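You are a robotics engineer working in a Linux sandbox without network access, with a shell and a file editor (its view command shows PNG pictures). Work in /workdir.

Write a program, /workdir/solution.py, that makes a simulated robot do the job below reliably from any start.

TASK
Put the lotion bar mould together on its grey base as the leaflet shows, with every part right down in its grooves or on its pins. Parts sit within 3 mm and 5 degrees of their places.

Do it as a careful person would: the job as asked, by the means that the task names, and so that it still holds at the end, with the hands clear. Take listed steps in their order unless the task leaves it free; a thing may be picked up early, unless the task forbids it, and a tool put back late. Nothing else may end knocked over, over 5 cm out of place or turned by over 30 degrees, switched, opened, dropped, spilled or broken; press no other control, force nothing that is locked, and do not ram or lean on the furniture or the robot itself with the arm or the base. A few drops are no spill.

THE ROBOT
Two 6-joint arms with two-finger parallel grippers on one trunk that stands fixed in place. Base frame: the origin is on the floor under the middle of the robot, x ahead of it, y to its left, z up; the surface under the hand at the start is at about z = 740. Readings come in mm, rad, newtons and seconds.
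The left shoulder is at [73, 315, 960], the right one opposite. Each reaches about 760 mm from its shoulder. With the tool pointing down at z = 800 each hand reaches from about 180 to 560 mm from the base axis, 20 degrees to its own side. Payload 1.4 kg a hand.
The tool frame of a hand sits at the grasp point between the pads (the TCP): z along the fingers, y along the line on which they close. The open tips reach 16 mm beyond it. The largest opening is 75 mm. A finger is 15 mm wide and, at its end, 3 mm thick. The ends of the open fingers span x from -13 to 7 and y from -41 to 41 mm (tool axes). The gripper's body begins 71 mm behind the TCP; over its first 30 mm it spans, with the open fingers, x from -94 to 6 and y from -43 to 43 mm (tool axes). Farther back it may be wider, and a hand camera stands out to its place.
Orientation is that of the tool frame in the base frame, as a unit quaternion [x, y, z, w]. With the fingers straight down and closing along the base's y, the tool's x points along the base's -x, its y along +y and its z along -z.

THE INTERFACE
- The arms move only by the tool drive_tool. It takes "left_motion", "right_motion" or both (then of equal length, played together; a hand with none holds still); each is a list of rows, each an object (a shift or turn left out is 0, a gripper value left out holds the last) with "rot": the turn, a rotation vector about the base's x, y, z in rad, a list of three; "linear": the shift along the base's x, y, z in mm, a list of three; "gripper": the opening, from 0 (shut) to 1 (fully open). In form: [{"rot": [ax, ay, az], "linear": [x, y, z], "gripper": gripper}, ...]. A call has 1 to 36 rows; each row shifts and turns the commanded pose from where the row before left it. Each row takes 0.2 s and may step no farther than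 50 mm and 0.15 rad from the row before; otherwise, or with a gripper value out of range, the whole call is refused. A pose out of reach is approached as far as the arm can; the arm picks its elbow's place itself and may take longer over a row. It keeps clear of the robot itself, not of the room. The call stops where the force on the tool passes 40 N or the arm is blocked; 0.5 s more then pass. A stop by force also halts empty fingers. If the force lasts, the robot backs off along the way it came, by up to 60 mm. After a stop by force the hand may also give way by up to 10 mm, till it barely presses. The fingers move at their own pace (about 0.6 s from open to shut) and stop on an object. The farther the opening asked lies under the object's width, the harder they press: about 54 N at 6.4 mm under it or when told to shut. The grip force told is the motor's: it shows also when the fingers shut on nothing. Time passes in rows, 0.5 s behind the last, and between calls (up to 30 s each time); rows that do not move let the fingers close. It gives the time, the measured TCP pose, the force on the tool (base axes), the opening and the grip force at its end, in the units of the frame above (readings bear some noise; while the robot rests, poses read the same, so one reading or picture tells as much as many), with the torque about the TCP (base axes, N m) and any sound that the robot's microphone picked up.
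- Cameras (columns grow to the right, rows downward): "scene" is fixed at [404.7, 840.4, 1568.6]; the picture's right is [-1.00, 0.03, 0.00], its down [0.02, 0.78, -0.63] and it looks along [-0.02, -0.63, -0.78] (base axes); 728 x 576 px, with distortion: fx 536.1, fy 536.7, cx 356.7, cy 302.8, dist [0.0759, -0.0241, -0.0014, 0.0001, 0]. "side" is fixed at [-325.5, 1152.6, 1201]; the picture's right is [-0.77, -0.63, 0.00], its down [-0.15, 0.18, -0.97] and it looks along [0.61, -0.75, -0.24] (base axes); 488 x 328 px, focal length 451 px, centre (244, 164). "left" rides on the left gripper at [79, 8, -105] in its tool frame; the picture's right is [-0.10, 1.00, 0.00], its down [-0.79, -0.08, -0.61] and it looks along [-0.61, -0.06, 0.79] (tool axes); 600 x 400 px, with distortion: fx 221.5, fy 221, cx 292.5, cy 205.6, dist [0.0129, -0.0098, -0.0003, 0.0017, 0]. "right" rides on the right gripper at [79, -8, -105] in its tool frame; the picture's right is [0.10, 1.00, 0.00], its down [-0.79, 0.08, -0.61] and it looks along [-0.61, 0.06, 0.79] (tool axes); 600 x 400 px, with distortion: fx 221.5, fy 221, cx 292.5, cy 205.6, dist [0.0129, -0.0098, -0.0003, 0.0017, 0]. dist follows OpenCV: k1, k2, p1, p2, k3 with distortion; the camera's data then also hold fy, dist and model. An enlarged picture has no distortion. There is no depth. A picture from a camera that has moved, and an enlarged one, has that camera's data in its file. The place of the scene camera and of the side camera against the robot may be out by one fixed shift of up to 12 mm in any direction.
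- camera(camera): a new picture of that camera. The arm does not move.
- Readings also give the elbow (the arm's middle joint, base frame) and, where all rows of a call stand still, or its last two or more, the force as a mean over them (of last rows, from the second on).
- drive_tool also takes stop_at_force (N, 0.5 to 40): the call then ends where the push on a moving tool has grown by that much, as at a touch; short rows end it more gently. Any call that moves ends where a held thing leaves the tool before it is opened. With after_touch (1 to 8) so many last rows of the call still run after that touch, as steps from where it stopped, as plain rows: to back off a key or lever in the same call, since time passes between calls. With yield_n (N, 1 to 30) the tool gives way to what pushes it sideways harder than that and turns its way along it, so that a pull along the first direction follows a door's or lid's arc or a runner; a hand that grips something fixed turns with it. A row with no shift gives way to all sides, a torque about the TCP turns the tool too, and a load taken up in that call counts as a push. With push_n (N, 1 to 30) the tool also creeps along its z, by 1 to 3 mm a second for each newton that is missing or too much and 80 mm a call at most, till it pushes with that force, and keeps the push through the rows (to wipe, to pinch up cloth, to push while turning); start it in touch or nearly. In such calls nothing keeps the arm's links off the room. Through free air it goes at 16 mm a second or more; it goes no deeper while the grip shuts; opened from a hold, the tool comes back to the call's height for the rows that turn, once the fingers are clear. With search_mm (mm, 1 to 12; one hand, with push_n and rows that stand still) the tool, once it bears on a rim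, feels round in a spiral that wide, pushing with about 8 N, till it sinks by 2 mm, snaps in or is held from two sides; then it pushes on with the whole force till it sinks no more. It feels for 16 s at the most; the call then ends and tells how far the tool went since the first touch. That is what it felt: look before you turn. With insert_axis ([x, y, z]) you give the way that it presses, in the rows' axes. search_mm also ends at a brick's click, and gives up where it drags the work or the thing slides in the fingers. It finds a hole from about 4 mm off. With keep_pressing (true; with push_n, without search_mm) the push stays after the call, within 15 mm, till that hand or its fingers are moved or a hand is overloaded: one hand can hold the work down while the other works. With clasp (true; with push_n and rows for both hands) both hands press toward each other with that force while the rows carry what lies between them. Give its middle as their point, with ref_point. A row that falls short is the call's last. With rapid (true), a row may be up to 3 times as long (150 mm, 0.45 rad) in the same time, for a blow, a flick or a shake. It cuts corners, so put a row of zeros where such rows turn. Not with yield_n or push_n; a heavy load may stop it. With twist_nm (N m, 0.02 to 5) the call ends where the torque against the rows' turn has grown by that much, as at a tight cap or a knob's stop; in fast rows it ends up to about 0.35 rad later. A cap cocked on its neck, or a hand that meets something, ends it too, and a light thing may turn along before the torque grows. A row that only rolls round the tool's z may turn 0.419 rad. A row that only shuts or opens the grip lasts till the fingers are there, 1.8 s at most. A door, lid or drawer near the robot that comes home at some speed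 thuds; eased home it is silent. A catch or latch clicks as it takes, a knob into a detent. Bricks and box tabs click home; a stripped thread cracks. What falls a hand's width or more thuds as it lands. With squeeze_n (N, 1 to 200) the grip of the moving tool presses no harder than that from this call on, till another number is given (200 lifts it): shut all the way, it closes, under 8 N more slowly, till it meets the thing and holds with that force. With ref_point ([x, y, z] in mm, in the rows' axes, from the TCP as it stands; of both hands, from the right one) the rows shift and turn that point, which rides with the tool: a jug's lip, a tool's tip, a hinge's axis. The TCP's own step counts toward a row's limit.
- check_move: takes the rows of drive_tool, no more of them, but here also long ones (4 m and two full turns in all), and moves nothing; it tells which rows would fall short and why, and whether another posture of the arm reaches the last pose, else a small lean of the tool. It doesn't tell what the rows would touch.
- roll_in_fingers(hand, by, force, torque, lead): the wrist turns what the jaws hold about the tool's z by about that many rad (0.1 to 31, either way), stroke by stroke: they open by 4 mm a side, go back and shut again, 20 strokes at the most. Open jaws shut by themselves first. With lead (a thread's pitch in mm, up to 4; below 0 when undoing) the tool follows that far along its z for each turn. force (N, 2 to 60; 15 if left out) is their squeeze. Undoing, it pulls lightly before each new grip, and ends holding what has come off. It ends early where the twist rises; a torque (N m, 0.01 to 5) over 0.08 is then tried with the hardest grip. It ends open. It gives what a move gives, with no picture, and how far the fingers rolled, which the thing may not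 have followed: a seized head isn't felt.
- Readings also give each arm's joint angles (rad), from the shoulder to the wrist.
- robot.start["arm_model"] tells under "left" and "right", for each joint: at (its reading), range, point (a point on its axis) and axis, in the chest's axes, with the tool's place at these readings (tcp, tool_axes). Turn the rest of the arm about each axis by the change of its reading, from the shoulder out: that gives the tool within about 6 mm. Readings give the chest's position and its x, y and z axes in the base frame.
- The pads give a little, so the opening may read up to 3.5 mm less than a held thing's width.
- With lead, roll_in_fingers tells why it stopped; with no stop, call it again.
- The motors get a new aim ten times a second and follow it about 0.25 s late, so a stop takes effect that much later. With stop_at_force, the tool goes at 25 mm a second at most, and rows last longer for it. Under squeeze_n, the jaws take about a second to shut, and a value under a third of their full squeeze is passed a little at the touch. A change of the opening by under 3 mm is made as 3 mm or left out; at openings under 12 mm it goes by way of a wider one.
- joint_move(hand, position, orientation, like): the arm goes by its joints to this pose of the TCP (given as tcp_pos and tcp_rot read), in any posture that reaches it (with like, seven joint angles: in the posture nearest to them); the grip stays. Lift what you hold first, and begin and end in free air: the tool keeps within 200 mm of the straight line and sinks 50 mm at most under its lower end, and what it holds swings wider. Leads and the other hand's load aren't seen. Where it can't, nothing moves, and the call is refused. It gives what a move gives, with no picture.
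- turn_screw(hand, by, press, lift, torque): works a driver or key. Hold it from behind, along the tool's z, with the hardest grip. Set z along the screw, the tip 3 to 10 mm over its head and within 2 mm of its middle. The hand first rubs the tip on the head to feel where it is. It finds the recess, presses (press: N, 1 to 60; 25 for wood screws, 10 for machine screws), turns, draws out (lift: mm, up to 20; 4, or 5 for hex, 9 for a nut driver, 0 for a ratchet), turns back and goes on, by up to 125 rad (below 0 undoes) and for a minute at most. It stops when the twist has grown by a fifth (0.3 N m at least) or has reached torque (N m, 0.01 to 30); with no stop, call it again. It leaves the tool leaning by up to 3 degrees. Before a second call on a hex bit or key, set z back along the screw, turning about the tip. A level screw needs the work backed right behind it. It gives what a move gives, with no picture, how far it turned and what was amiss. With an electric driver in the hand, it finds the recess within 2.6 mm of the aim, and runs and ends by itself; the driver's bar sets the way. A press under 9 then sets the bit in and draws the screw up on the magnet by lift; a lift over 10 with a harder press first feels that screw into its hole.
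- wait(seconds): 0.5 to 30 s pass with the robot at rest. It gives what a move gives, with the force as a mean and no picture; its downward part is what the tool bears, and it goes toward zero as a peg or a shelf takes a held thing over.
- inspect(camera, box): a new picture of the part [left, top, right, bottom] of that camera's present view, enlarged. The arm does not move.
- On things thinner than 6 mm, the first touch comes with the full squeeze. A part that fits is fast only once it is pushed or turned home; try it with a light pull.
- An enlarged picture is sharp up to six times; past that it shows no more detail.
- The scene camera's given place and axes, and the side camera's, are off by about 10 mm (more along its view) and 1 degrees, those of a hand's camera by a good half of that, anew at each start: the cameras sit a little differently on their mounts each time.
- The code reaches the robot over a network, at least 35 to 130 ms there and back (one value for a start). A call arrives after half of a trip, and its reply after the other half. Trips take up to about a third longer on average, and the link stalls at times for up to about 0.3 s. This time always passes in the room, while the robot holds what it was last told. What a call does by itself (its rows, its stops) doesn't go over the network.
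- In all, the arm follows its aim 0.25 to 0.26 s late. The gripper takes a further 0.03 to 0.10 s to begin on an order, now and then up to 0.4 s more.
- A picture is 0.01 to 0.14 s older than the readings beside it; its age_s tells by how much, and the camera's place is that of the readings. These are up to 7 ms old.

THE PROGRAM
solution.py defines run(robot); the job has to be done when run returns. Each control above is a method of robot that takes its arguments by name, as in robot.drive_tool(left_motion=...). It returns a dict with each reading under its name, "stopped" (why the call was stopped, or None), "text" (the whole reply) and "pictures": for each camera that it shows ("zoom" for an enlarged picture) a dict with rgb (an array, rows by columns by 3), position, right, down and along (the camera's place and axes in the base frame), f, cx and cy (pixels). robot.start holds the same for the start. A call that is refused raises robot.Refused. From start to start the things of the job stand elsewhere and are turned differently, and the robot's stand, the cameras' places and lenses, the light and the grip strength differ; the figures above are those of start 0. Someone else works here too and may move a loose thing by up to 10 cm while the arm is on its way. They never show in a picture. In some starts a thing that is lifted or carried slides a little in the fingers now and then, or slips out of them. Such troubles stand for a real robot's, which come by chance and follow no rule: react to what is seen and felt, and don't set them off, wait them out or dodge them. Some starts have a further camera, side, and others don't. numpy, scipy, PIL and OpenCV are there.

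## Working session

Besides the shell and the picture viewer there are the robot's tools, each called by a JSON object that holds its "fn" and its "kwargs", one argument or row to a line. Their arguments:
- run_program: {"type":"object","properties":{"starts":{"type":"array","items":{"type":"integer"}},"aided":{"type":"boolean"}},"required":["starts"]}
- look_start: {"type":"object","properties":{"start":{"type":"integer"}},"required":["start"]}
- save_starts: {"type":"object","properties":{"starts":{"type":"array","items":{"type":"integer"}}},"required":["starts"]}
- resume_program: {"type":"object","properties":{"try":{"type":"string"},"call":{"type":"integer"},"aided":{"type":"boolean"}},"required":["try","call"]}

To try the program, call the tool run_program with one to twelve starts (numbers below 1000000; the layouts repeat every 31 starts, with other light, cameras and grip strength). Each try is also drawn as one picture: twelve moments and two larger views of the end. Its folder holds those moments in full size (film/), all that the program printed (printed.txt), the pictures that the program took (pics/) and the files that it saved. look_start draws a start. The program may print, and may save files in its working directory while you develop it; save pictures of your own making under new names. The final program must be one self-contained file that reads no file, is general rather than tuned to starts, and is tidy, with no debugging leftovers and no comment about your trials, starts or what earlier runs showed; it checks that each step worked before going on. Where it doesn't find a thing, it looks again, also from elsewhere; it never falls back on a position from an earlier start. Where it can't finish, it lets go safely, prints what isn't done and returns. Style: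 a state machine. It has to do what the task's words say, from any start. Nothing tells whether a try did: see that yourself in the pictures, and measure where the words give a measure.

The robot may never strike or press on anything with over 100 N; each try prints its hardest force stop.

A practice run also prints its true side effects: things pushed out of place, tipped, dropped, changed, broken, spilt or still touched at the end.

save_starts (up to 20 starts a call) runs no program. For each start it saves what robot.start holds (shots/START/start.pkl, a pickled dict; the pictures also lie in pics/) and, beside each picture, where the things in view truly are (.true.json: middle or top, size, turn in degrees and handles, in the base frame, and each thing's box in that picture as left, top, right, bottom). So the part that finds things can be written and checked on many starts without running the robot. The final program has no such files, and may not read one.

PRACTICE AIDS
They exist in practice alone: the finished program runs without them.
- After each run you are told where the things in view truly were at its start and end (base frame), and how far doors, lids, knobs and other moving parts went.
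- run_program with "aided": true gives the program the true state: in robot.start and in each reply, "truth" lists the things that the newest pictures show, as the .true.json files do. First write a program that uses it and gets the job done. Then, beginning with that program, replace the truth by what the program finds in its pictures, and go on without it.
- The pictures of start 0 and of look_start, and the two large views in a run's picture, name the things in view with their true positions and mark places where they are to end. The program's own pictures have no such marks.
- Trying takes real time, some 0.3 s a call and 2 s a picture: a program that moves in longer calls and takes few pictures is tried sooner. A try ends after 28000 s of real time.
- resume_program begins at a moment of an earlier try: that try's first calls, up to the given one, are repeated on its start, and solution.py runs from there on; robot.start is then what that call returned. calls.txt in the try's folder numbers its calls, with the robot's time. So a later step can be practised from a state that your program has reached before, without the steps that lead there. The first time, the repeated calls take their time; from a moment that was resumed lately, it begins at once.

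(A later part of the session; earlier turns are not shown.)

```bash
cd /workdir; ls; ls src; wc -l src/*; cat dev/build.py; cat src/a_geometry.py
```

```text
dev
pics
runs
shots
solution.py
src
start0
summ.py
a_geometry.py
b_kin.py
c_vision.py
d_filter.py
e_arm.py
f_scene.py
g_plan.py
h_skills.py
i_machine.py
   251 src/a_geometry.py
    64 src/b_kin.py
   183 src/c_vision.py
   248 src/d_filter.py
   198 src/e_arm.py
   428 src/f_scene.py
   295 src/g_plan.py
   426 src/h_skills.py
   312 src/i_machine.py
  2405 total
import glob
def source(): return ''.join(open(f).read() for f in sorted(glob.glob('/workdir/src/[a-z]_*.py')))
if __name__=='__main__': open('/workdir/dev/prog.py','w').write(source())
"""Puts the lotion bar mould together: posts, walls, teal dividers, pink dividers, lock bars.

The hand cameras do all the sensing. Edge models of the kit are fitted to their pictures,
and one Kalman filter holds the poses of all parts along with the errors of both arms.
A state machine (class Assembly, at the end) plans, picks, fits and checks part after part.
Lengths are in mm; angles are in rad, or in degrees where a name or a docstring says so.
"""
import contextlib
import copy
import functools
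import itertools
from collections import namedtuple

import cv2
import numpy as np
from scipy.spatial import cKDTree
from scipy.spatial.transform import Rotation

DEG = np.pi / 180


class Trouble(Exception):
    """A step did not work; the state machine decides what to do about it."""


# ------------------------------------------------------------------ rigid motions (4 x 4)

def pose(position=(0, 0, 0), turn=(0, 0, 0)):
    result = np.eye(4)
    result[:3, :3] = cv2.Rodrigues(np.array(turn, float))[0]
    result[:3, 3] = position
    return result


def shift(x=0.0, y=0.0, z=0.0):
    return pose((x, y, z))


def turned(x=0.0, y=0.0, z=0.0):
    """A turn by a rotation vector given in degrees."""
    return pose(turn=(x * DEG, y * DEG, z * DEG))


def inverse(motion):
    result = np.eye(4)
    result[:3, :3] = motion[:3, :3].T
    result[:3, 3] = -motion[:3, 3] @ motion[:3, :3]
    return result


def apply(motion, points):
    return np.asarray(points, float) @ motion[:3, :3].T + motion[:3, 3]


def turn_of(motion):
    return cv2.Rodrigues(np.ascontiguousarray(motion[:3, :3]))[0].ravel()


def angle_of(motion):
    return np.linalg.norm(turn_of(motion))


def heading_of(motion):
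    """The direction of the x axis seen from above, in degrees."""
    return np.arctan2(motion[1, 0], motion[0, 0]) / DEG


def blend(first, second, share):
    step = inverse(first) @ second
    return first @ pose(step[:3, 3] * share, turn_of(step) * share)


def gap_between(first, second, points):
    """How far apart two poses put some points, at the most."""
    return np.linalg.norm(apply(first, points) - apply(second, points), axis=-1).max()


def skew(v):
    return np.array([[0, -v[2], v[1]], [v[2], 0, -v[0]], [-v[1], v[0], 0]])


def adjoint(motion):
    """Carries a twist (shift, turn) from a frame's own axes into those of its surroundings."""
    result = np.zeros((6, 6))
    result[:3, :3] = result[3:, 3:] = motion[:3, :3]
    result[:3, 3:] = skew(motion[:3, 3]) @ motion[:3, :3]
    return result


def angle_about(axis, first, second):
    return np.arctan2(axis @ skew(first) @ second, first @ second - (first @ axis) * (second @ axis))


def spread(mm, degrees):
    """Standard deviations of a twist; each argument is one number or three."""
    return np.r_[np.broadcast_to(mm, 3), np.broadcast_to(degrees, 3) * DEG]


# ------------------------------------------------------------------ the kit
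# A part's frame lies in the middle of its underside, with x along it and z up.

TABLE_HEIGHT, BOARD_HEIGHT = 740.0, 9.0
BASE_HALF, BASE_TOP = 102.0, 20.0
SOCKET_AT, SOCKET_HALF, SOCKET_FLOOR = 87.0, 8.6, 8.0
POST_HALF, POST_TOP, PIN_TOP, PIN_RADIUS = 7.9, 54.0, 67.0, 3.1
WALL_HALF, WALL_HEIGHT, GROOVE_AT = 7.9, 42.0, 27.0
RIM = BASE_TOP + WALL_HEIGHT
BEVEL = 0.22  # rounded edges show this far inside the faces


def box(x, y, z):
    """Lower and upper corner from three ranges; a single number r stands for (-r, r)."""
    return np.array([sorted(r) if np.ndim(r) else (-r, r) for r in (x, y, z)], float).T


def prism_edges(outline, low, high):
    edges = []
    for a, b in zip(outline, np.roll(outline, -1, 0)):
        edges += [[(*a, high), (*b, high)], [(*a, low), (*a, high)], [(*a, low), (*b, low)]]
    return edges


def box_edges(corners):
    (x0, y0, z0), (x1, y1, z1) = corners
    return prism_edges([(x0, y0), (x1, y0), (x1, y1), (x0, y1)], z0, z1)


def ring_edges(x, radius, z):
    points = [(x + radius * np.cos(a), radius * np.sin(a), z) for a in np.linspace(0, 2 * np.pi, 13)]
    return [[a, b] for a, b in zip(points, points[1:])]


def mirrored(quarter):
    """A whole outline from its part in the first quadrant."""
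    quarter = np.array(quarter, float)
    return np.r_[quarter, (quarter * (-1, 1))[::-1], -quarter, (quarter * (1, -1))[::-1]]


class Shape:
    """Edges to look for in pictures, and boxes that fill the solid."""

    def __init__(self, name, edges, boxes, headings=(0, 180), two_sided=False):
        self.name = name
        self.edges = np.array(edges, float).reshape(-1, 2, 3)
        self.boxes = np.array(boxes, float).reshape(-1, 2, 3)
        points = np.r_[self.edges, self.boxes].reshape(-1, 3)
        self.low, self.high = points.min(0), points.max(0)
        self.middle = (self.low + self.high) / 2
        self.axis = np.eye(3)[(self.high - self.low).argmax()]
        self.upside_down = shift(z=2 * self.middle[2]) @ turned(180)
        self.symmetries = [turned(z=heading) for heading in headings]
        self.symmetries += [turn @ self.upside_down for turn in self.symmetries] * two_sided
        self.corners = np.array(list(itertools.product(*zip(self.low, self.high))))
        reach = np.maximum((self.high - self.low) / 2 - 7, 0)
        self.core = self.middle + list(itertools.product(*(np.linspace(-r, r, int(r / 4) + 1) for r in reach)))

    def edges_from(self, eye):
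        """The edges, along with the outline of a post's round pin as it shows to an eye."""
        if self is not POST:
            return self.edges
        aside = PIN_RADIUS * np.array([-eye[1], eye[0]]) / (np.linalg.norm(eye[:2]) + 1e-9)
        return np.r_[self.edges, [[(*side, POST_TOP + 0.5), (*side, PIN_TOP - 1.4)] for side in (aside, -aside)]]


SIGNS = list(itertools.product((-1, 1), repeat=2))
QUARTER_TURNS = (0, 90, 180, 270)


def base_shape():
    inner, outer = SOCKET_AT - SOCKET_HALF, SOCKET_AT + SOCKET_HALF
    height = (BEVEL, BASE_TOP - BEVEL)
    edges = box_edges(box(BASE_HALF, BASE_HALF, height))
    for sx, sy in SIGNS:
        edges += box_edges(box((sx * inner, sx * outer), (sy * inner, sy * outer), (SOCKET_FLOOR, height[1])))
    boxes = [box(BASE_HALF, BASE_HALF, (0, SOCKET_FLOOR)), box(inner, BASE_HALF, height),
             box(BASE_HALF, inner, height)]
    for s in (-1, 1):
        lip = (s * outer, s * BASE_HALF)
        boxes += [box(lip, BASE_HALF, height), box(BASE_HALF, lip, height)]
    return Shape("base", edges, boxes, QUARTER_TURNS)


def post_shape():
    half, core, height = POST_HALF, 3.07, (BEVEL, POST_TOP - BEVEL)
    corner = [(core, core, 0), (half, core, 0), (half, half, 0), (core, half, 0), (core, core, 0)]
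    outline = [point[:2] for quarter in QUARTER_TURNS for point in apply(turned(z=quarter), corner)]
    edges = prism_edges(outline, *height) + ring_edges(0, 1.75, PIN_TOP) + ring_edges(0, PIN_RADIUS, PIN_TOP - 1.4)
    boxes = [box(core, core, height), box(2.2, 2.2, (BEVEL, PIN_TOP - 1.4))]
    boxes += [box((sx * core, sx * half), (sy * core, sy * half), height) for sx, sy in SIGNS]
    return Shape("corner post", edges, boxes, QUARTER_TURNS)


def wall_shape():
    tip, end, tongue, web, height = 82.25, 78.35, 2.27, 4.37, (BEVEL, WALL_HEIGHT - BEVEL)
    near, far = GROOVE_AT - 2.65, GROOVE_AT + 2.65
    outline = mirrored([(tip, tongue), (end, tongue), (end, WALL_HALF), (far, WALL_HALF), (far, web),
                        (near, web), (near, WALL_HALF)])
    boxes = [box(tip, tongue, height), box(end, web, height), box(near, WALL_HALF, height),
             box((far, end), WALL_HALF, height), box((-far, -end), WALL_HALF, height)]
    return Shape("wall", prism_edges(outline, *height), boxes, two_sided=True)


def divider_shape(name, slots_up):
    end, half, near, far = 81.85, 1.95, GROOVE_AT - 2.7, GROOVE_AT + 2.7
    back, slot, lip = (BEVEL, 20.45, WALL_HEIGHT - BEVEL) if slots_up else (WALL_HEIGHT - BEVEL, 21.55, BEVEL)
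    side = [(end, back), (end, lip), (far, lip), (far, slot), (near, slot), (near, lip)]
    outline = side + [(-x, z) for x, z in side[::-1]]
    edges = np.array(prism_edges(outline, -half, half))[:, :, [0, 2, 1]]
    boxes = [box(end, half, (back, slot))]
    boxes += [box(x, half, (back, lip)) for x in (near, (far, end), (-far, -end))]
    return Shape(name, edges, boxes)


def bar_shape():
    solid = box(97.9, 8.87, (BEVEL, 10 - BEVEL))
    holes = [edge for x in (-SOCKET_AT, SOCKET_AT) for z in solid[:, 2] for edge in ring_edges(x, 4.6, z)]
    return Shape("lock bar", box_edges(solid) + holes, [solid], two_sided=True)


BASE, POST, WALL, BAR = base_shape(), post_shape(), wall_shape(), bar_shape()
TEAL, PINK = divider_shape("teal divider", True), divider_shape("pink divider", False)

# Where the board's holders take the parts; the board's frame lies under the base's middle.
STOWED = ([(POST, shift(x, y)) for y in (344, 392) for x in (-28, 28)]
          + [(WALL, shift(y=147 + 49 * i)) for i in range(4)]
          + [(shape, shift(y=-147 - 48 * i)) for i, shape in enumerate((TEAL, PINK, TEAL, PINK))]
          + [(BAR, shift(0, y, 8.4)) for y in (-341, -391)])


def board_shape():
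    solids = [box((-159.7, 129.3), 419.3, (-BOARD_HEIGHT, 0)), box(45.7, (326.3, 409.6), (0, 8.75))]
    for shape, place in STOWED:
        y = place[1, 3]
        if shape in (TEAL, PINK):
            solids += [box((sx * 50.8, sx * 68.8), (y + sy * 2.5, y + sy * 9.8), (0, 11.75)) for sx, sy in SIGNS]
        elif shape is BAR:
            solids += [box((s * 55.3, s * 64.5), (y - 12.7, y + 12.7), (0, 8.4)) for s in (-1, 1)]
    return Shape("board", [edge for solid in solids for edge in box_edges(solid)], solids, (0,))


BOARD = board_shape()

# The leaflet's steps: the shape of the part, and its seats in the base's frame.
ACROSS = turned(z=90)
STEPS = [
    (POST, [shift(sx * SOCKET_AT, sy * SOCKET_AT, SOCKET_FLOOR) for sx, sy in SIGNS]),
    (WALL, [turned(z=side) @ shift(0, SOCKET_AT, BASE_TOP) for side in QUARTER_TURNS]),
    (TEAL, [shift(s * GROOVE_AT, 0, BASE_TOP) @ ACROSS for s in (1, -1)]),
    (PINK, [shift(0, s * GROOVE_AT, BASE_TOP) for s in (1, -1)]),
    (BAR, [shift(s * SOCKET_AT, 0, RIM) @ ACROSS for s in (1, -1)]),
]
```

```bash
cd /workdir; cat src/b_kin.py src/c_vision.py
```

```text
# ------------------------------------------------------------------ arm kinematics

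class Kinematics:
    """One arm: a yaw joint, three parallel pitch joints, and a wrist of two crossing axes."""

    JOINTS = [0, 1, 3, 4, 5, 6]
    LEAST_BEND = 0.15

    def __init__(self, model, chest):
        self.home = np.array(model["at"])[self.JOINTS]
        self.limits = np.array(model["range"])[self.JOINTS]
        self.points = apply(chest, model["point"])[self.JOINTS]
        axes = (np.array(model["axis"]) @ chest[:3, :3].T)[self.JOINTS]
        self.axes = axes / np.linalg.norm(axes, axis=1)[:, None]
        self.tool = chest @ pose(model["tcp"], turn_of(np.array(model["tool_axes"]).T))
        self.wrist = self.points[4] + self.axes[4] * ((self.points[5] - self.points[4]) @ self.axes[4])
        self.upper, self.fore = self.points[2] - self.points[1], self.points[3] - self.points[2]
        self.straight = self.home[2] - angle_about(self.axes[2], self.upper, self.fore)

    def _joint(self, index, change):
        motion = pose(turn=self.axes[index] * change)
        motion[:3, 3] = self.points[index] - motion[:3, :3] @ self.points[index]
        return motion

    def forward(self, joints):
        """The tool's pose, and its twist for a unit turn of each joint."""
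        motion, screws = np.eye(4), np.zeros((6, 6))
        for index, change in enumerate(joints - self.home):
            axis = motion[:3, :3] @ self.axes[index]
            screws[:, index] = np.r_[skew(apply(motion, self.points[index])) @ axis, axis]
            motion = motion @ self._joint(index, change)
        return motion @ self.tool, screws

    def skeleton(self, joints):
        """The middles of the joints, from the foot to the wrist."""
        motions = itertools.accumulate(map(self._joint, range(5), joints - self.home), np.matmul, initial=np.eye(4))
        return np.array([apply(motion, point) for motion, point in zip(motions, self.points)])

    def solve(self, tool):
        """Joint angles for a pose of the tool, elbow up; an arm that is too short stretches towards it."""
        motion = tool @ inverse(self.tool)
        foot, pitch_axis = self.points[0], self.axes[1]
        yaw = angle_about(self.axes[0], self.wrist - foot, apply(motion, self.wrist) - foot)
        motion = self._joint(0, -yaw) @ motion
        pointing = motion[:3, :3] @ self.axes[5]
        pitch = angle_about(pitch_axis, self.axes[5], pointing)
        pitched = pose(turn=pitch_axis * pitch)[:3, :3]
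        rest = pitched.T @ motion[:3, :3]
        swing = angle_about(self.axes[4], self.axes[5], rest @ self.axes[5])
        roll = angle_about(self.axes[5], rest.T @ self.axes[4], self.axes[4])
        span = apply(motion, self.wrist) + pitched @ (self.points[3] - self.wrist) - self.points[1]
        upper, fore = np.linalg.norm(self.upper), np.linalg.norm(self.fore)
        cosine = (span @ span - upper ** 2 - fore ** 2) / (2 * upper * fore)
        elbow = self.straight + np.arccos(np.clip(cosine, -1, np.cos(self.LEAST_BEND))) - self.home[2]
        bent = self.upper + pose(turn=pitch_axis * elbow)[:3, :3] @ self.fore
        shoulder = angle_about(pitch_axis, bent, span)
        return self.home + (yaw, shoulder, elbow, pitch - shoulder - elbow, swing, roll)

    def margin(self, joints):
        """Degrees left to the nearest joint limit, a straight elbow counting as one."""
        to_limits = np.minimum(joints - self.limits[:, 0], self.limits[:, 1] - joints)
        return min(to_limits.min(), (joints[2] - self.straight - 15 * DEG) / 2) / DEG


# ------------------------------------------------------------------ the gripper, in the tool's axes

FULL_OPENING, FINGERTIP, FINGER_FRONT, PAD_HALF = 75.0, 16.0, 6.1, 7.5
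# Sections through a finger: z, x of its slanted back, inner and outer face beyond half the opening.
FINGER = np.array([(15.5, -2.6, -0.4, 2.9), (8, -12.2, 0, 4.2), (0, -20.6, 0.4, 5.5), (-10.7, -29.6, 0.9, 7.3),
                   (-32, -47.6, 2, 16.1), (-50, -63, 2.9, 23.5), (-60, -94, 3, 25)])
PAD = shift(z=8)


def finger_sections(width, side):
    return np.array([[(x, side * (width / 2 + y), z) for x in (back, FINGER_FRONT) for y in (inner, outer)]
                     for z, back, inner, outer in FINGER])


def finger_outline(width):
    """The edges at which a hand's own camera sees its open fingers against the background."""
    edges = []
    for side in (-1, 1):
        sections = finger_sections(width, side)[:5]
        edges += [(a[k], b[k]) for a, b in zip(sections, sections[1:]) for k in (0, 3)]
        edges.append([(FINGER_FRONT, side * (width / 2 + y), FINGERTIP) for y in (0, 2.4)])
    return Shape("fingers", edges, [])


def gripper_pieces(width):
    """Convex pieces, as corner points, that together cover the gripper."""
    half = max(52.0, width / 2 + 27)
    pieces = [np.array(list(itertools.product((-94, 8), (-half, half), (-54, -100))), float)]
    for side in (-1, 1):
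        sections = finger_sections(width, side)
        pieces += [np.r_[a, b] for a, b in zip(sections, sections[1:])]
    return pieces


# ------------------------------------------------------------------ pictures

def to_pixels(points, focal, centre):
    return points[:, :2] / np.maximum(points[:, 2:], 1.0) * focal + centre


class View:
    """An undistorted picture. Points are given in the camera's axes; to_camera leads there from
    the frame of reference, which is the camera's own unless several views are used together."""

    def __init__(self, picture):
        self.image = cv2.GaussianBlur(np.asarray(picture["rgb"], np.float32), (0, 0), 0.8)
        self.focal = picture["f"]
        self.centre = np.array([picture["cx"], picture["cy"]]) - 0.5
        self.size = np.array(self.image.shape[1::-1])
        self.to_camera = np.eye(4)
        self.covered = np.zeros(self.image.shape[:2], np.uint8)

    def project(self, points):
        return to_pixels(points, self.focal, self.centre)

    def cover(self, pieces):
        for piece in pieces:
            corners = np.clip(np.round(self.project(piece)), -3e4, 3e4).astype(np.int32)
            cv2.fillConvexPoly(self.covered, cv2.convexHull(corners), 1)
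        reach = 2 * int(1.5 + self.focal / 150) + 1
        self.covered = cv2.dilate(self.covered, np.ones((reach, reach), np.uint8))

    def shows(self, points):
        pixels = self.project(points)
        inside = (points[:, 2] > 15) & (pixels > 4).all(1) & (pixels < self.size - 5).all(1)
        columns, rows = pixels[inside].round().astype(int).T
        inside[inside] = self.covered[rows, columns] == 0
        return inside

    def colours(self, pixels):
        pixels = pixels.astype(np.float32)
        return cv2.remap(self.image, pixels[..., 0], pixels[..., 1], cv2.INTER_LINEAR,
                         borderMode=cv2.BORDER_REPLICATE)

    def contrast_across(self, pixels, normals, radius):
        """The colour gradient along each normal, at whole pixels from -radius to radius."""
        line = pixels[:, None] + np.arange(-radius - 1, radius + 2)[None, :, None] * normals[:, None]
        aside = 1.5 * normals[:, None, ::-1] * (1, -1)
        colours = sum(self.colours(line + k * aside) for k in (-1, 0, 1))
        return np.linalg.norm(colours[:, 2:] - colours[:, :-2], axis=2) / 6


def nearest_peaks(contrast):
    """Offset from the middle and height of the peak in each row that is both near and clear."""
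    radius = contrast.shape[1] // 2
    offsets = np.arange(1 - radius, radius)
    left, middle, right = contrast[:, :-2], contrast[:, 1:-1], contrast[:, 2:]
    merit = ((middle > left) & (middle >= right)) * np.minimum(middle, 10) * np.exp(-1.5 * (offsets / radius) ** 2)
    best = np.arange(len(contrast)), merit.argmax(1)
    a, b, c = left[best], middle[best], right[best]
    fraction = np.clip(0.5 * (a - c) / np.minimum(a - 2 * b + c, -1e-6), -0.5, 0.5)
    return offsets[best[1]] + fraction, np.where(merit[best] > 0, b, 0)


def crosses(origin, ends, boxes):
    """Whether the line from the origin to each end runs through one of the boxes."""
    rays = ends - origin
    scale = 1 / np.where(abs(rays) < 1e-9, 1e-9, rays)[:, None]
    first, second = (boxes[:, 0] + 0.06 - origin) * scale, (boxes[:, 1] - 0.06 - origin) * scale
    enter, leave = np.minimum(first, second).max(2), np.maximum(first, second).min(2)
    return ((leave > np.maximum(enter, 0)) & (enter < 1)).any(1)


class Samples:
    """Points on those edges of the first few shapes that a view should show; all shapes may hide them."""

    SPACING = 6.0

    def __init__(self, view, shapes, places, count):
        self.view = view
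        seen = view.to_camera @ np.array(places)
        outlines = [shape.edges_from(inverse(place)[:3, 3]) for shape, place in zip(shapes[:count], seen)]
        owner = np.repeat(np.arange(count), list(map(len, outlines)))
        edges, ends = np.concatenate(outlines), np.concatenate(list(map(apply, seen, outlines)))
        length = np.linalg.norm(view.project(ends[:, 0]) - view.project(ends[:, 1]), axis=1)
        counts = np.where(length > 2.5, np.clip(np.ceil(length / self.SPACING), 1, 150), 0).astype(int)
        edge = np.repeat(np.arange(len(edges)), counts)
        share = ((np.arange(len(edge)) - (np.cumsum(counts) - counts)[edge] + 0.5) / counts[edge])[:, None]
        points = ends[edge, 0] * (1 - share) + ends[edge, 1] * share
        keep = np.flatnonzero(view.shows(points))
        for shape, place in zip(shapes, seen):
            to_shape = inverse(place)
            eye, local = to_shape[:3, 3], apply(to_shape, points[keep])
            behind = crosses(eye, local, np.array([[shape.low, shape.high]]))
            behind[behind] = crosses(eye, local[behind], shape.boxes)
            keep = keep[~behind]
        edge, share = edge[keep], share[keep]
        self.owner = owner[edge]
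        self.points = edges[edge, 0] * (1 - share) + edges[edge, 1] * share
        self.tangents = edges[edge, 1] - edges[edge, 0]
        self.place(places)
        self.weights = np.where(self._crowded(), 0.1, 1.0)

    def place(self, places):
        """Project the points anew; rows say how far each moves for a twist in the frame of reference."""
        places = (self.view.to_camera @ np.array(places))[self.owner]
        points = np.einsum("nij,nj->ni", places[:, :3, :3], self.points) + places[:, :3, 3]
        tangents = np.einsum("nij,nj->ni", places[:, :3, :3], self.tangents)
        self.pixels = self.view.project(points)
        along = self.view.project(points + 1e-4 * tangents) - self.pixels
        self.normals = along[:, ::-1] * (-1, 1) / (np.linalg.norm(along, axis=1)[:, None] + 1e-15)
        depth = np.maximum(points[:, 2:], 1.0)
        pull = np.c_[self.normals, -(self.normals * points[:, :2] / depth).sum(1)] * self.view.focal / depth
        self.rows = np.c_[pull, np.cross(points, pull)] @ adjoint(self.view.to_camera)

    def _crowded(self):
        """Points whose edge runs so close beside another that the picture merges the two."""
        a, b = cKDTree(self.pixels).query_pairs(5.0, output_type="ndarray").T
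        apart = abs(((self.pixels[a] - self.pixels[b]) * self.normals[a]).sum(1))
        close = (abs((self.normals[a] * self.normals[b]).sum(1)) > 0.9) & (apart > 0.5) & (apart < 3.5)
        return np.isin(np.arange(len(self.pixels)), np.r_[a[close], b[close]])

    def contrast(self, radius, chosen=slice(None)):
        pixels = self.pixels[chosen]
        if not len(pixels):
            return np.zeros((0, 2 * radius + 1), np.float32)
        return self.view.contrast_across(pixels, self.normals[chosen], radius)


def crosswise(normals):
    """Which edges run across the way that most of them run in the picture."""
    main = np.linalg.eigh(normals.T @ normals)[1][:, 1]
    return abs(normals @ main) < 0.6


def best_offset(contrast, rows, weights, rng):
    """The draw z from a unit normal prior for which the shifts rows @ z land best on contrast."""
    radius = contrast.shape[1] // 2
    edginess = contrast / (contrast + 5)
    edginess = (edginess - edginess.mean(1, keepdims=True)) * weights[:, None] * min(1.0, 150 / weights.sum())
    starts = np.arange(len(rows)) * contrast.shape[1]
    mean, root = np.zeros(6), np.eye(6)
    for blur in (radius / 10, radius / 14, radius / 20, radius / 40, 0, 0):
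        table = cv2.GaussianBlur(edginess, (0, 1), max(0.7, blur)).ravel()
        draws = mean + rng.standard_normal((300 + 40 * radius, 6)) @ root.T
        draws[0] = mean
        cells = np.clip((draws @ rows.T).astype(np.float32) + radius + 0.5, 0, 2 * radius).astype(np.int32)
        merit = table[cells + starts].sum(1) - 0.25 * (draws ** 2).sum(1)
        elite = draws[np.argsort(-merit)[:24]]
        mean, root = elite[:3].mean(0), np.linalg.cholesky(np.cov(elite.T) + 1e-6 * np.eye(6))
    return mean
```

```bash
cd /workdir; cat src/d_filter.py src/e_arm.py
```

```text
# ------------------------------------------------------------------ what is known, and how well

class Belief:
    """The covariance of the errors of all frames; each frame owns some of its columns."""

    def __init__(self):
        self.frames = []
        self.covariance = np.zeros((0, 0))

    def enrol(self, frame, deviations):
        start = len(self.covariance)
        self.frames.append(frame)
        self.covariance = np.pad(self.covariance, (0, len(deviations)))
        columns = np.arange(start, len(self.covariance))
        self.loosen(columns, deviations)
        return columns

    def loosen(self, columns, deviations):
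        self.covariance[columns, columns] += np.square(deviations)

    def reset(self, columns, deviations):
        self.covariance[columns, :] = self.covariance[:, columns] = 0
        self.loosen(columns, deviations)

    def correct(self, step):
        for frame in self.frames:
            frame.correct(step[frame.columns])

    def after(self, information, covariance=None):
        covariance = self.covariance if covariance is None else covariance
        result = np.linalg.solve(np.eye(len(covariance)) + covariance @ information, covariance)
        return (result + result.T) / 2

    def observe(self, rows, errors, deviations):
        """Take in a measurement of rows @ (all errors)."""
        weighted = rows.T / np.square(deviations)
        self.covariance = self.after(weighted @ rows)
        self.correct(self.covariance @ weighted @ errors)

    def save(self):
        return self.covariance.copy(), [dict(vars(frame)) for frame in self.frames]

    def restore(self, saved):
        self.covariance = saved[0].copy()
        for frame, state in zip(self.frames, saved[1]):
            vars(frame).update(state)


class Frame:
    """An uncertain pose relative to a parent frame."""

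    def __init__(self, belief, parent, local, deviations):
        self.belief, self.parent, self.local = belief, parent, local
        self.columns = belief.enrol(self, deviations)

    def pose(self):
        return self.local if self.parent is None else self.parent.pose() @ self.local

    def jacobian(self):
        """The frame's twist in the world for a unit of each error."""
        result = np.zeros((6, len(self.belief.covariance))) if self.parent is None else self.parent.jacobian()
        result[:, self.columns] += adjoint(self.pose())
        return result

    def correct(self, step):
        self.local = self.local @ pose(step[:3], step[3:])

    def loosen(self, mm, degrees, axes=np.eye(4)):
        """Allow for a move along and about some axes, given in the frame's own."""
        root = adjoint(axes) * spread(mm, degrees)
        self.belief.covariance[np.ix_(self.columns, self.columns)] += root @ root.T

    def deviations(self):
        return np.sqrt(np.maximum(self.belief.covariance[self.columns, self.columns], 0))

    def put(self, parent, local, mm, degrees):
        self.parent, self.local = parent, local
        self.belief.reset(self.columns, spread(mm, degrees))

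    def against(self, other):
        """The frame's twist against another one, in its own axes, for a unit of each error."""
        return adjoint(inverse(self.pose())) @ (self.jacobian() - other.jacobian())

    def rattle(self, rest, mm, degrees, memory=0.9):
        """The frame may have moved anywhere within its play around a pose of rest."""
        self.local = blend(rest, self.local, memory)
        self.belief.covariance[self.columns, :] *= memory
        self.belief.covariance[:, self.columns] *= memory
        self.belief.loosen(self.columns, spread(mm, degrees) * np.sqrt(1 - memory ** 2))

    def rebase(self, parent, relabel=np.eye(4)):
        """Hang the frame on another parent, and turn its axes, without losing what is known."""
        place = self.pose() @ relabel
        change = np.eye(len(self.belief.covariance))
        change[self.columns] = adjoint(inverse(place)) @ (self.jacobian() - parent.jacobian())
        self.belief.covariance = change @ self.belief.covariance @ change.T
        self.parent, self.local = parent, inverse(parent.pose()) @ place


class Body(Frame):
    """A thing with a shape. After a look, shown counts its edge points in view,
    and match is the share of them that the pictures bear out."""

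    def __init__(self, belief, shape, parent, local, deviations):
        super().__init__(belief, parent, local, deviations)
        self.shape = shape
        self.shown, self.match = 0, 0.0
        self.lost, self.seat = False, None

    def in_view(self):
        return self.shown > 30

    def in_full_view(self):
        return self.shown > 80

    def refuted(self):
        return self.in_view() and self.match < Fit.GOOD_MATCH


def agreement(bodies):
    """How many edge points of some bodies were in view, and the share of them that was borne out."""
    shown = sum(body.shown for body in bodies)
    return shown, sum(body.shown * body.match for body in bodies) / max(shown, 1e-9)


class Fit:
    """Brings the belief about some bodies into line with views that share a frame of reference."""

    GOOD_MATCH = 0.4
    PIXEL_NOISE = 0.6

    def __init__(self, belief, reference, views, bodies, screens=()):
        self.belief, self.reference, self.views, self.bodies = belief, reference, views, bodies
        self.screens = list(screens)
        self.rng = np.random.default_rng(0)
        self.moved = np.zeros(len(belief.covariance))
        self.left_open, self.borne_out = belief.covariance, None
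        self._sample()

    def run(self, anchors):
        """Align the anchors as one piece, then each other body, then polish all together."""
        others = [body for body in self.bodies if body not in anchors]
        for group in [anchors] + [[body] for body in others]:
            self._search(group)
        self._sample()
        for radius in (5, 4):
            self._polish(radius, self.bodies)
        self._grade()
        trusted = [body for body in self.bodies if body.match >= 0.8 * self.GOOD_MATCH]
        for radius in (3, 3):
            information = self._polish(radius, trusted)
        self._grade()
        self.belief.covariance = self.belief.after(information)

    def _places(self):
        to_reference = inverse(self.reference.pose())
        return [to_reference @ body.pose() for body in self.bodies + self.screens]

    def _sample(self):
        shapes, places = [body.shape for body in self.bodies + self.screens], self._places()
        self.samples = [Samples(view, shapes, places, len(self.bodies)) for view in self.views]

    def _relative(self, body):
        """The body's twist against the frame of reference, in that frame's axes, for a unit of each error."""
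        return adjoint(inverse(self.reference.pose())) @ (body.jacobian() - self.reference.jacobian())

    def _move(self, step):
        self.belief.correct(step)
        self.moved += step
        places = self._places()
        for samples in self.samples:
            samples.place(places)

    def _search(self, group):
        owners, narrowing = [self.bodies.index(body) for body in group], 1.0
        while True:
            chosen = [np.flatnonzero(np.isin(samples.owner, owners)) for samples in self.samples]
            count = sum(map(len, chosen))
            if count < 12:
                return
            chosen = [indices[::1 + count // 350] for indices in chosen]
            rows, normals = (np.concatenate([getattr(samples, name)[k] for samples, k in zip(self.samples, chosen)])
                             for name in ("rows", "normals"))
            across = crosswise(normals)
            weights = np.where(across, np.clip(0.5 * len(rows) / (across.sum() + 1), 1, 4), 1)
            relative = self._relative(group[0])
            root = np.linalg.cholesky(relative @ self.left_open @ relative.T + np.diag(spread(0.02, 0.01) ** 2))
            doubt = np.percentile(np.linalg.norm(rows @ root, axis=1), 80) * narrowing
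            if doubt > 1:
                radius = int(min(60, 3 * doubt + 3))
                contrast = np.concatenate([s.contrast(radius, k) for s, k in zip(self.samples, chosen)])
                offset = narrowing * best_offset(contrast, narrowing * rows @ root, weights, self.rng)
                self._move(self.left_open @ relative.T @ np.linalg.solve(root.T, offset))
            if doubt < 7:
                break
            narrowing *= 0.4
            self._sample()
        self.left_open = self.belief.after(relative.T @ rows.T @ rows @ relative / 25, self.left_open)

    def gather(self, name):
        return np.concatenate([getattr(samples, name) for samples in self.samples])

    def _match(self, radius):
        """For all points: the offset of the nearest edge, and how that edge stands out."""
        contrast = np.concatenate([samples.contrast(8) for samples in self.samples])
        offsets, heights = nearest_peaks(contrast[:, 8 - radius:9 + radius])
        return offsets, heights / np.minimum(1.5 + 2.5 * np.median(contrast, 1), 11)

    @staticmethod
    def _model_noise(shape, sight):
        """The covariance of what no number of edge points averages out: a body's pose, and its size."""
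        distance = np.linalg.norm(sight) / 100
        noise = np.diag(np.r_[spread(0.06 * distance, 0.05), np.full(3, 0.1)] ** 2) * (16 if shape is BOARD else 1)
        noise[:3, :3] += np.outer(sight, sight) * (0.001 * distance) ** 2
        return noise

    def _polish(self, radius, trusted):
        offsets, clearness = self._match(radius)
        weights = self.gather("weights") * np.clip(clearness / 1.5, 0, 1) ** 2 / (1 + (4 * offsets / radius) ** 2) ** 2
        owner, rows, points = self.gather("owner"), self.gather("rows"), self.gather("points")
        information, pull = np.zeros_like(self.belief.covariance), np.zeros_like(self.moved)
        for index, (body, place) in enumerate(zip(self.bodies, self._places())):
            own, shape = owner == index, body.shape
            if body in trusted and own.sum() >= 8:
                local = rows[own] @ adjoint(place)
                effects = np.c_[local, local[:, :3] * (points[own] - shape.middle) / (shape.high - shape.middle)]
                weighted = effects.T * weights[own] / self.PIXEL_NOISE ** 2
                noise = self._model_noise(shape, points[own].mean(0) - inverse(place)[:3, 3])
                weighted = np.linalg.solve(np.eye(9) + weighted @ effects @ noise, weighted)[:6]
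                relative = body.against(self.reference)
                information += relative.T @ (weighted @ local) @ relative
                pull += relative.T @ (weighted @ offsets[own])
        self._move(self.belief.after(information) @ (pull + information @ self.moved) - self.moved)
        return information

    def _grade(self):
        """Long edges also match a part that has slid along itself, so the others are judged apart."""
        offsets, clearness = self._match(3)
        self.borne_out = borne_out = (abs(offsets) < 1.2) & (clearness > 1)
        owner, weights = self.gather("owner"), self.gather("weights")
        for index, body in enumerate(self.bodies):
            own = owner == index
            across = np.sqrt(weights[own]) * np.concatenate([crosswise(s.normals[s.owner == index]) for s in self.samples])
            body.shown = weights[own].sum()
            body.match = min(weights[own] @ borne_out[own] / max(body.shown, 1e-9),
                             (across @ borne_out[own] + 2) / (across.sum() + 2) + 0.1)


# ------------------------------------------------------------------ cameras and arms

def camera_pose(picture):
    return pose(picture["position"], turn_of(np.c_[picture["right"], picture["down"], picture["along"]]))


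class Camera(Frame):
    """A camera on an arm or, without one, fixed in the room."""

    def __init__(self, belief, robot, name, arm=None):
        picture = robot.start["pictures"][name]
        self.mount = camera_pose(picture) if arm is None else inverse(arm.reading) @ camera_pose(picture)
        super().__init__(belief, arm, self.mount, spread(13, 1.0) if arm is None else spread(6, 0.35))
        self.robot, self.name = robot, name
        self.lens = picture["f"], np.array([picture["cx"], picture["cy"]])
        self.frame_size = np.array(picture["rgb"].shape[1::-1])

    def picture(self, region=None):
        region = [0, 0, *self.frame_size] if region is None else region
        picture = self.robot.inspect(camera=self.name, box=[float(v) for v in region])["pictures"]["zoom"]
        if self.parent:
            self.parent.reading = camera_pose(picture) @ inverse(self.mount)
        return View(picture)

    def region_around(self, points):
        """The part of the camera's frame that shows these points of the world."""
        pixels = to_pixels(apply(inverse(self.pose()), points), *self.lens)
        low, high = np.clip([pixels.min(0) - 15, pixels.max(0) + 15], 0, self.frame_size)
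        half = self.frame_size / 2 * np.clip(((high - low) / self.frame_size).max(), 0.3, 0.6)
        middle = np.clip((low + high) / 2, half, self.frame_size - half)
        return np.r_[middle - half, middle + half]


def eased(count):
    share = np.arange(1, count + 1) / count
    return share ** 2 * (3 - 2 * share)


def line(start, goal, pace):
    """Poses along a straight way, on average pace mm apart; a degree counts as 4 mm."""
    length = max(np.linalg.norm(goal[:3, 3] - start[:3, 3]), 4 * angle_of(inverse(start) @ goal) / DEG)
    return [blend(start, goal, share) for share in eased(int(length / pace) + 2)]


class Arm(Frame):
    """One arm. Its pose is the tool's true one: the reading, corrected by the errors of the joints.

    Of the twelve errors (local), six last and six change with every move. The joints stick,
    so each is aimed past its goal by its dead band, and by what it has lately fallen short.
    """

    LASTING, PASSING = np.full(6, 1.3 * DEG), np.array([0.13, 0.12, 0.12, 0.12, 0.12, 0.1]) * DEG
    DEAD_BAND = np.array([0.13, 0.37, 0.12, 0.19, 0.19, 0.13]) * DEG

    def __init__(self, belief, robot, name):
        super().__init__(belief, None, np.zeros(12), np.r_[self.LASTING, self.PASSING])
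        start = robot.start
        self.robot, self.name = robot, name
        self.side = 1 if name == "left" else -1
        chest = pose(start["chest position"], turn_of(np.array(start["chest axes"]).T))
        self.kinematics = Kinematics(start["arm_model"][name], chest)
        self.joints, self.reading = self.kinematics.home, self.kinematics.tool
        self.aimed, self.goal, self.shortfall = self.reading, self.joints, np.zeros(6)
        self.width = self.opening = start[name + "_width"]
        self.camera = Camera(belief, robot, name, self)
        self.aside = shift(270, 470 * self.side, TABLE_HEIGHT + 215) @ turned(y=180)
        self.held, self.grasp = None, None

    def true_joints(self):
        return self.joints + self.local[:6] + self.local[6:]

    def pose(self):
        return self.kinematics.forward(self.true_joints())[0] @ inverse(
            self.kinematics.forward(self.joints)[0]) @ self.reading

    def jacobian(self):
        result = np.zeros((6, len(self.belief.covariance)))
        result[:, self.columns] = np.tile(self.kinematics.forward(self.true_joints())[1], 2)
        return result

    def correct(self, step):
        self.local = self.local + step

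    def links(self, joints):
        """The arm behind the gripper's underside, as rods: both ends and a radius."""
        tool = self.kinematics.forward(joints)[0]
        points = [*self.kinematics.skeleton(joints), apply(tool, (-45, 0, -100))]
        return [(a, b, 45) for a, b in zip(points, points[1:])] + [(points[-1], apply(tool, self.camera.mount[:3, 3]), 25)]

    def pieces(self, camera):
        """Convex pieces, as corner points in the world, that cover what a camera may see of the arm."""
        tool, cube = self.pose(), np.array(list(itertools.product((-1, 1), repeat=3)))
        rods = [] if camera is self.camera else self.links(self.true_joints())
        return ([apply(tool, piece) for piece in gripper_pieces(self.width)]
                + [np.r_[a + radius * cube, b + radius * cube] for a, b, radius in rods])

    def gap_to(self, other, joints, other_joints):
        """The room between the links of both arms in these postures."""
        (points, radii), (other_points, other_radii) = (
            (np.concatenate([np.linspace(a, b, 8) for a, b, _ in rods]), np.repeat([rod[2] for rod in rods], 8))
            for rods in (self.links(joints), other.links(other_joints)))
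        return (np.linalg.norm(points[:, None] - other_points, axis=2) - radii[:, None] - other_radii).min()

    def solve(self, tool):
        """Joint angles that bring the tool to a pose, or nearly."""
        joints = self.kinematics.solve(tool)
        if self.kinematics.margin(joints) < -8 or gap_between(self.kinematics.forward(joints)[0], tool, np.zeros(3)) > 25:
            raise Trouble(f"the {self.name} hand cannot reach there")
        return joints

    def rows_along(self, path, opening=None):
        """Rows that take the true joint angles through those of the path, one row for each."""
        here = self.kinematics.solve(self.pose())
        low, high = self.kinematics.limits.T + np.array([[0.01], [-0.01]])
        low[2] = self.kinematics.straight + Kinematics.LEAST_BEND
        rows, before, lead = [], here, np.zeros(6)
        for joints in path:
            if abs(joints - before).max() > 1e-9:
                lead = self.DEAD_BAND * np.clip((joints - before) / (0.06 * DEG), -1, 1)
            self.goal = self.joints + joints - here
            aim = self.kinematics.forward(np.clip(self.goal + self.shortfall + lead, low, high))[0]
            step, turn = aim[:3, 3] - self.aimed[:3, 3], turn_of(aim @ inverse(self.aimed))
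            pieces = int(max(np.linalg.norm(step) / 49, np.linalg.norm(turn) / 0.148)) + 1
            rows += [{"linear": list(step / pieces), "rot": list(turn / pieces)}] * pieces
            self.aimed, before = aim, joints
        if opening is not None:
            self.opening = opening
            rows[0] = {**rows[0], "gripper": opening / FULL_OPENING}
        return rows

    def straight_path(self, goals, pace):
        stops = [self.pose()] + list(goals)
        return [self.solve(tool) for start, goal in zip(stops, stops[1:]) for tool in line(start, goal, pace)]

    def raised(self, tool, floor):
        """The pose, lifted as far as it takes to have the fingertips and their load above a floor."""
        points = [(0, y, FINGERTIP) for y in (-40, 40)]
        if self.held:
            points = np.r_[points, apply(self.held.local, self.held.shape.corners)]
        return shift(z=max(0.0, floor - apply(tool, points)[:, 2].min())) @ tool

    def high_path(self, goal, floor):
        """A way that rises to the floor, keeps above it, and ends at the goal or straight over it."""
        up, over = self.raised(self.pose(), floor), self.raised(goal, floor)
        first, last = self.solve(up), self.solve(over)
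        count = max(np.linalg.norm(over[:3, 3] - up[:3, 3]) / 28, abs(last - first).max() / 0.085)
        path = self.straight_path([up], 14) if up[2, 3] > self.pose()[2, 3] + 3 else []
        for share in eased(int(count) + 3):
            tool = self.kinematics.forward(first + share * (last - first))[0]
            path.append(self.kinematics.solve(self.raised(tool, floor)))
        return path

    def glide(self, *goals, pace=5.0, free=True):
        drive({self: self.rows_along(self.straight_path(goals, pace))}, free)

    def grip(self, opening, **options):
        """Move the fingers alone."""
        self.opening = opening
        reply = self.robot.drive_tool(**{self.name + "_motion": [{"gripper": opening / FULL_OPENING}]}, **options)
        self.note(reply)

    def feels(self, width):
        """Whether the fingers have stopped on something of this width."""
        return max(0.45 * width, width - 4.5) < self.width < width + 2

    def note(self, reply):
        """Take in the readings after a move."""
        joints = np.array(reply[self.name + "_joint angles"])[Kinematics.JOINTS]
        travel = abs(joints - self.joints).max()
        self.joints, self.width = joints, reply[self.name + "_width"]
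        *vector, scalar = reply[self.name + "_tcp_rot"]
        sine = np.linalg.norm(vector)
        self.reading = pose(reply[self.name + "_tcp_pos"], np.array(vector) / sine * 2 * np.arctan2(sine, scalar))
        self.belief.loosen(self.columns[:6], np.full(6, 0.15 * DEG * travel))
        self.local = np.r_[self.local[:6] + 0.3 * self.local[6:], np.zeros(6)]
        self.belief.reset(self.columns[6:], self.PASSING)
        return travel


def drive(rows_by_arm, free=True):
    """Play rows on one arm or both. Only a move through free air tells what the joints fall short by."""
    robot = next(iter(rows_by_arm)).robot
    length = max(map(len, rows_by_arm.values()))
    for first in range(0, length, 36):
        reply = robot.drive_tool(**{arm.name + "_motion": (rows + [{"linear": [0, 0, 0]}] * length)[:length][first:first + 36]
                                    for arm, rows in rows_by_arm.items()})
        fell_short = "out of reach" in reply["text"]
        if reply["stopped"] or fell_short:
            break
    travels = {arm: arm.note(reply) for arm in rows_by_arm}
    if reply["stopped"] or any(abs(arm.goal - arm.joints).max() > (3 if fell_short else 9) * DEG for arm in rows_by_arm):
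        for arm in rows_by_arm:
            arm.aimed = arm.reading
        raise Trouble(f"the move was stopped: {reply['stopped'] or 'an arm cannot get there'}")
    for arm, travel in travels.items() if free else ():
        arm.shortfall += np.clip(0.25 + travel, 0, 0.75) * (arm.goal - arm.joints)
```

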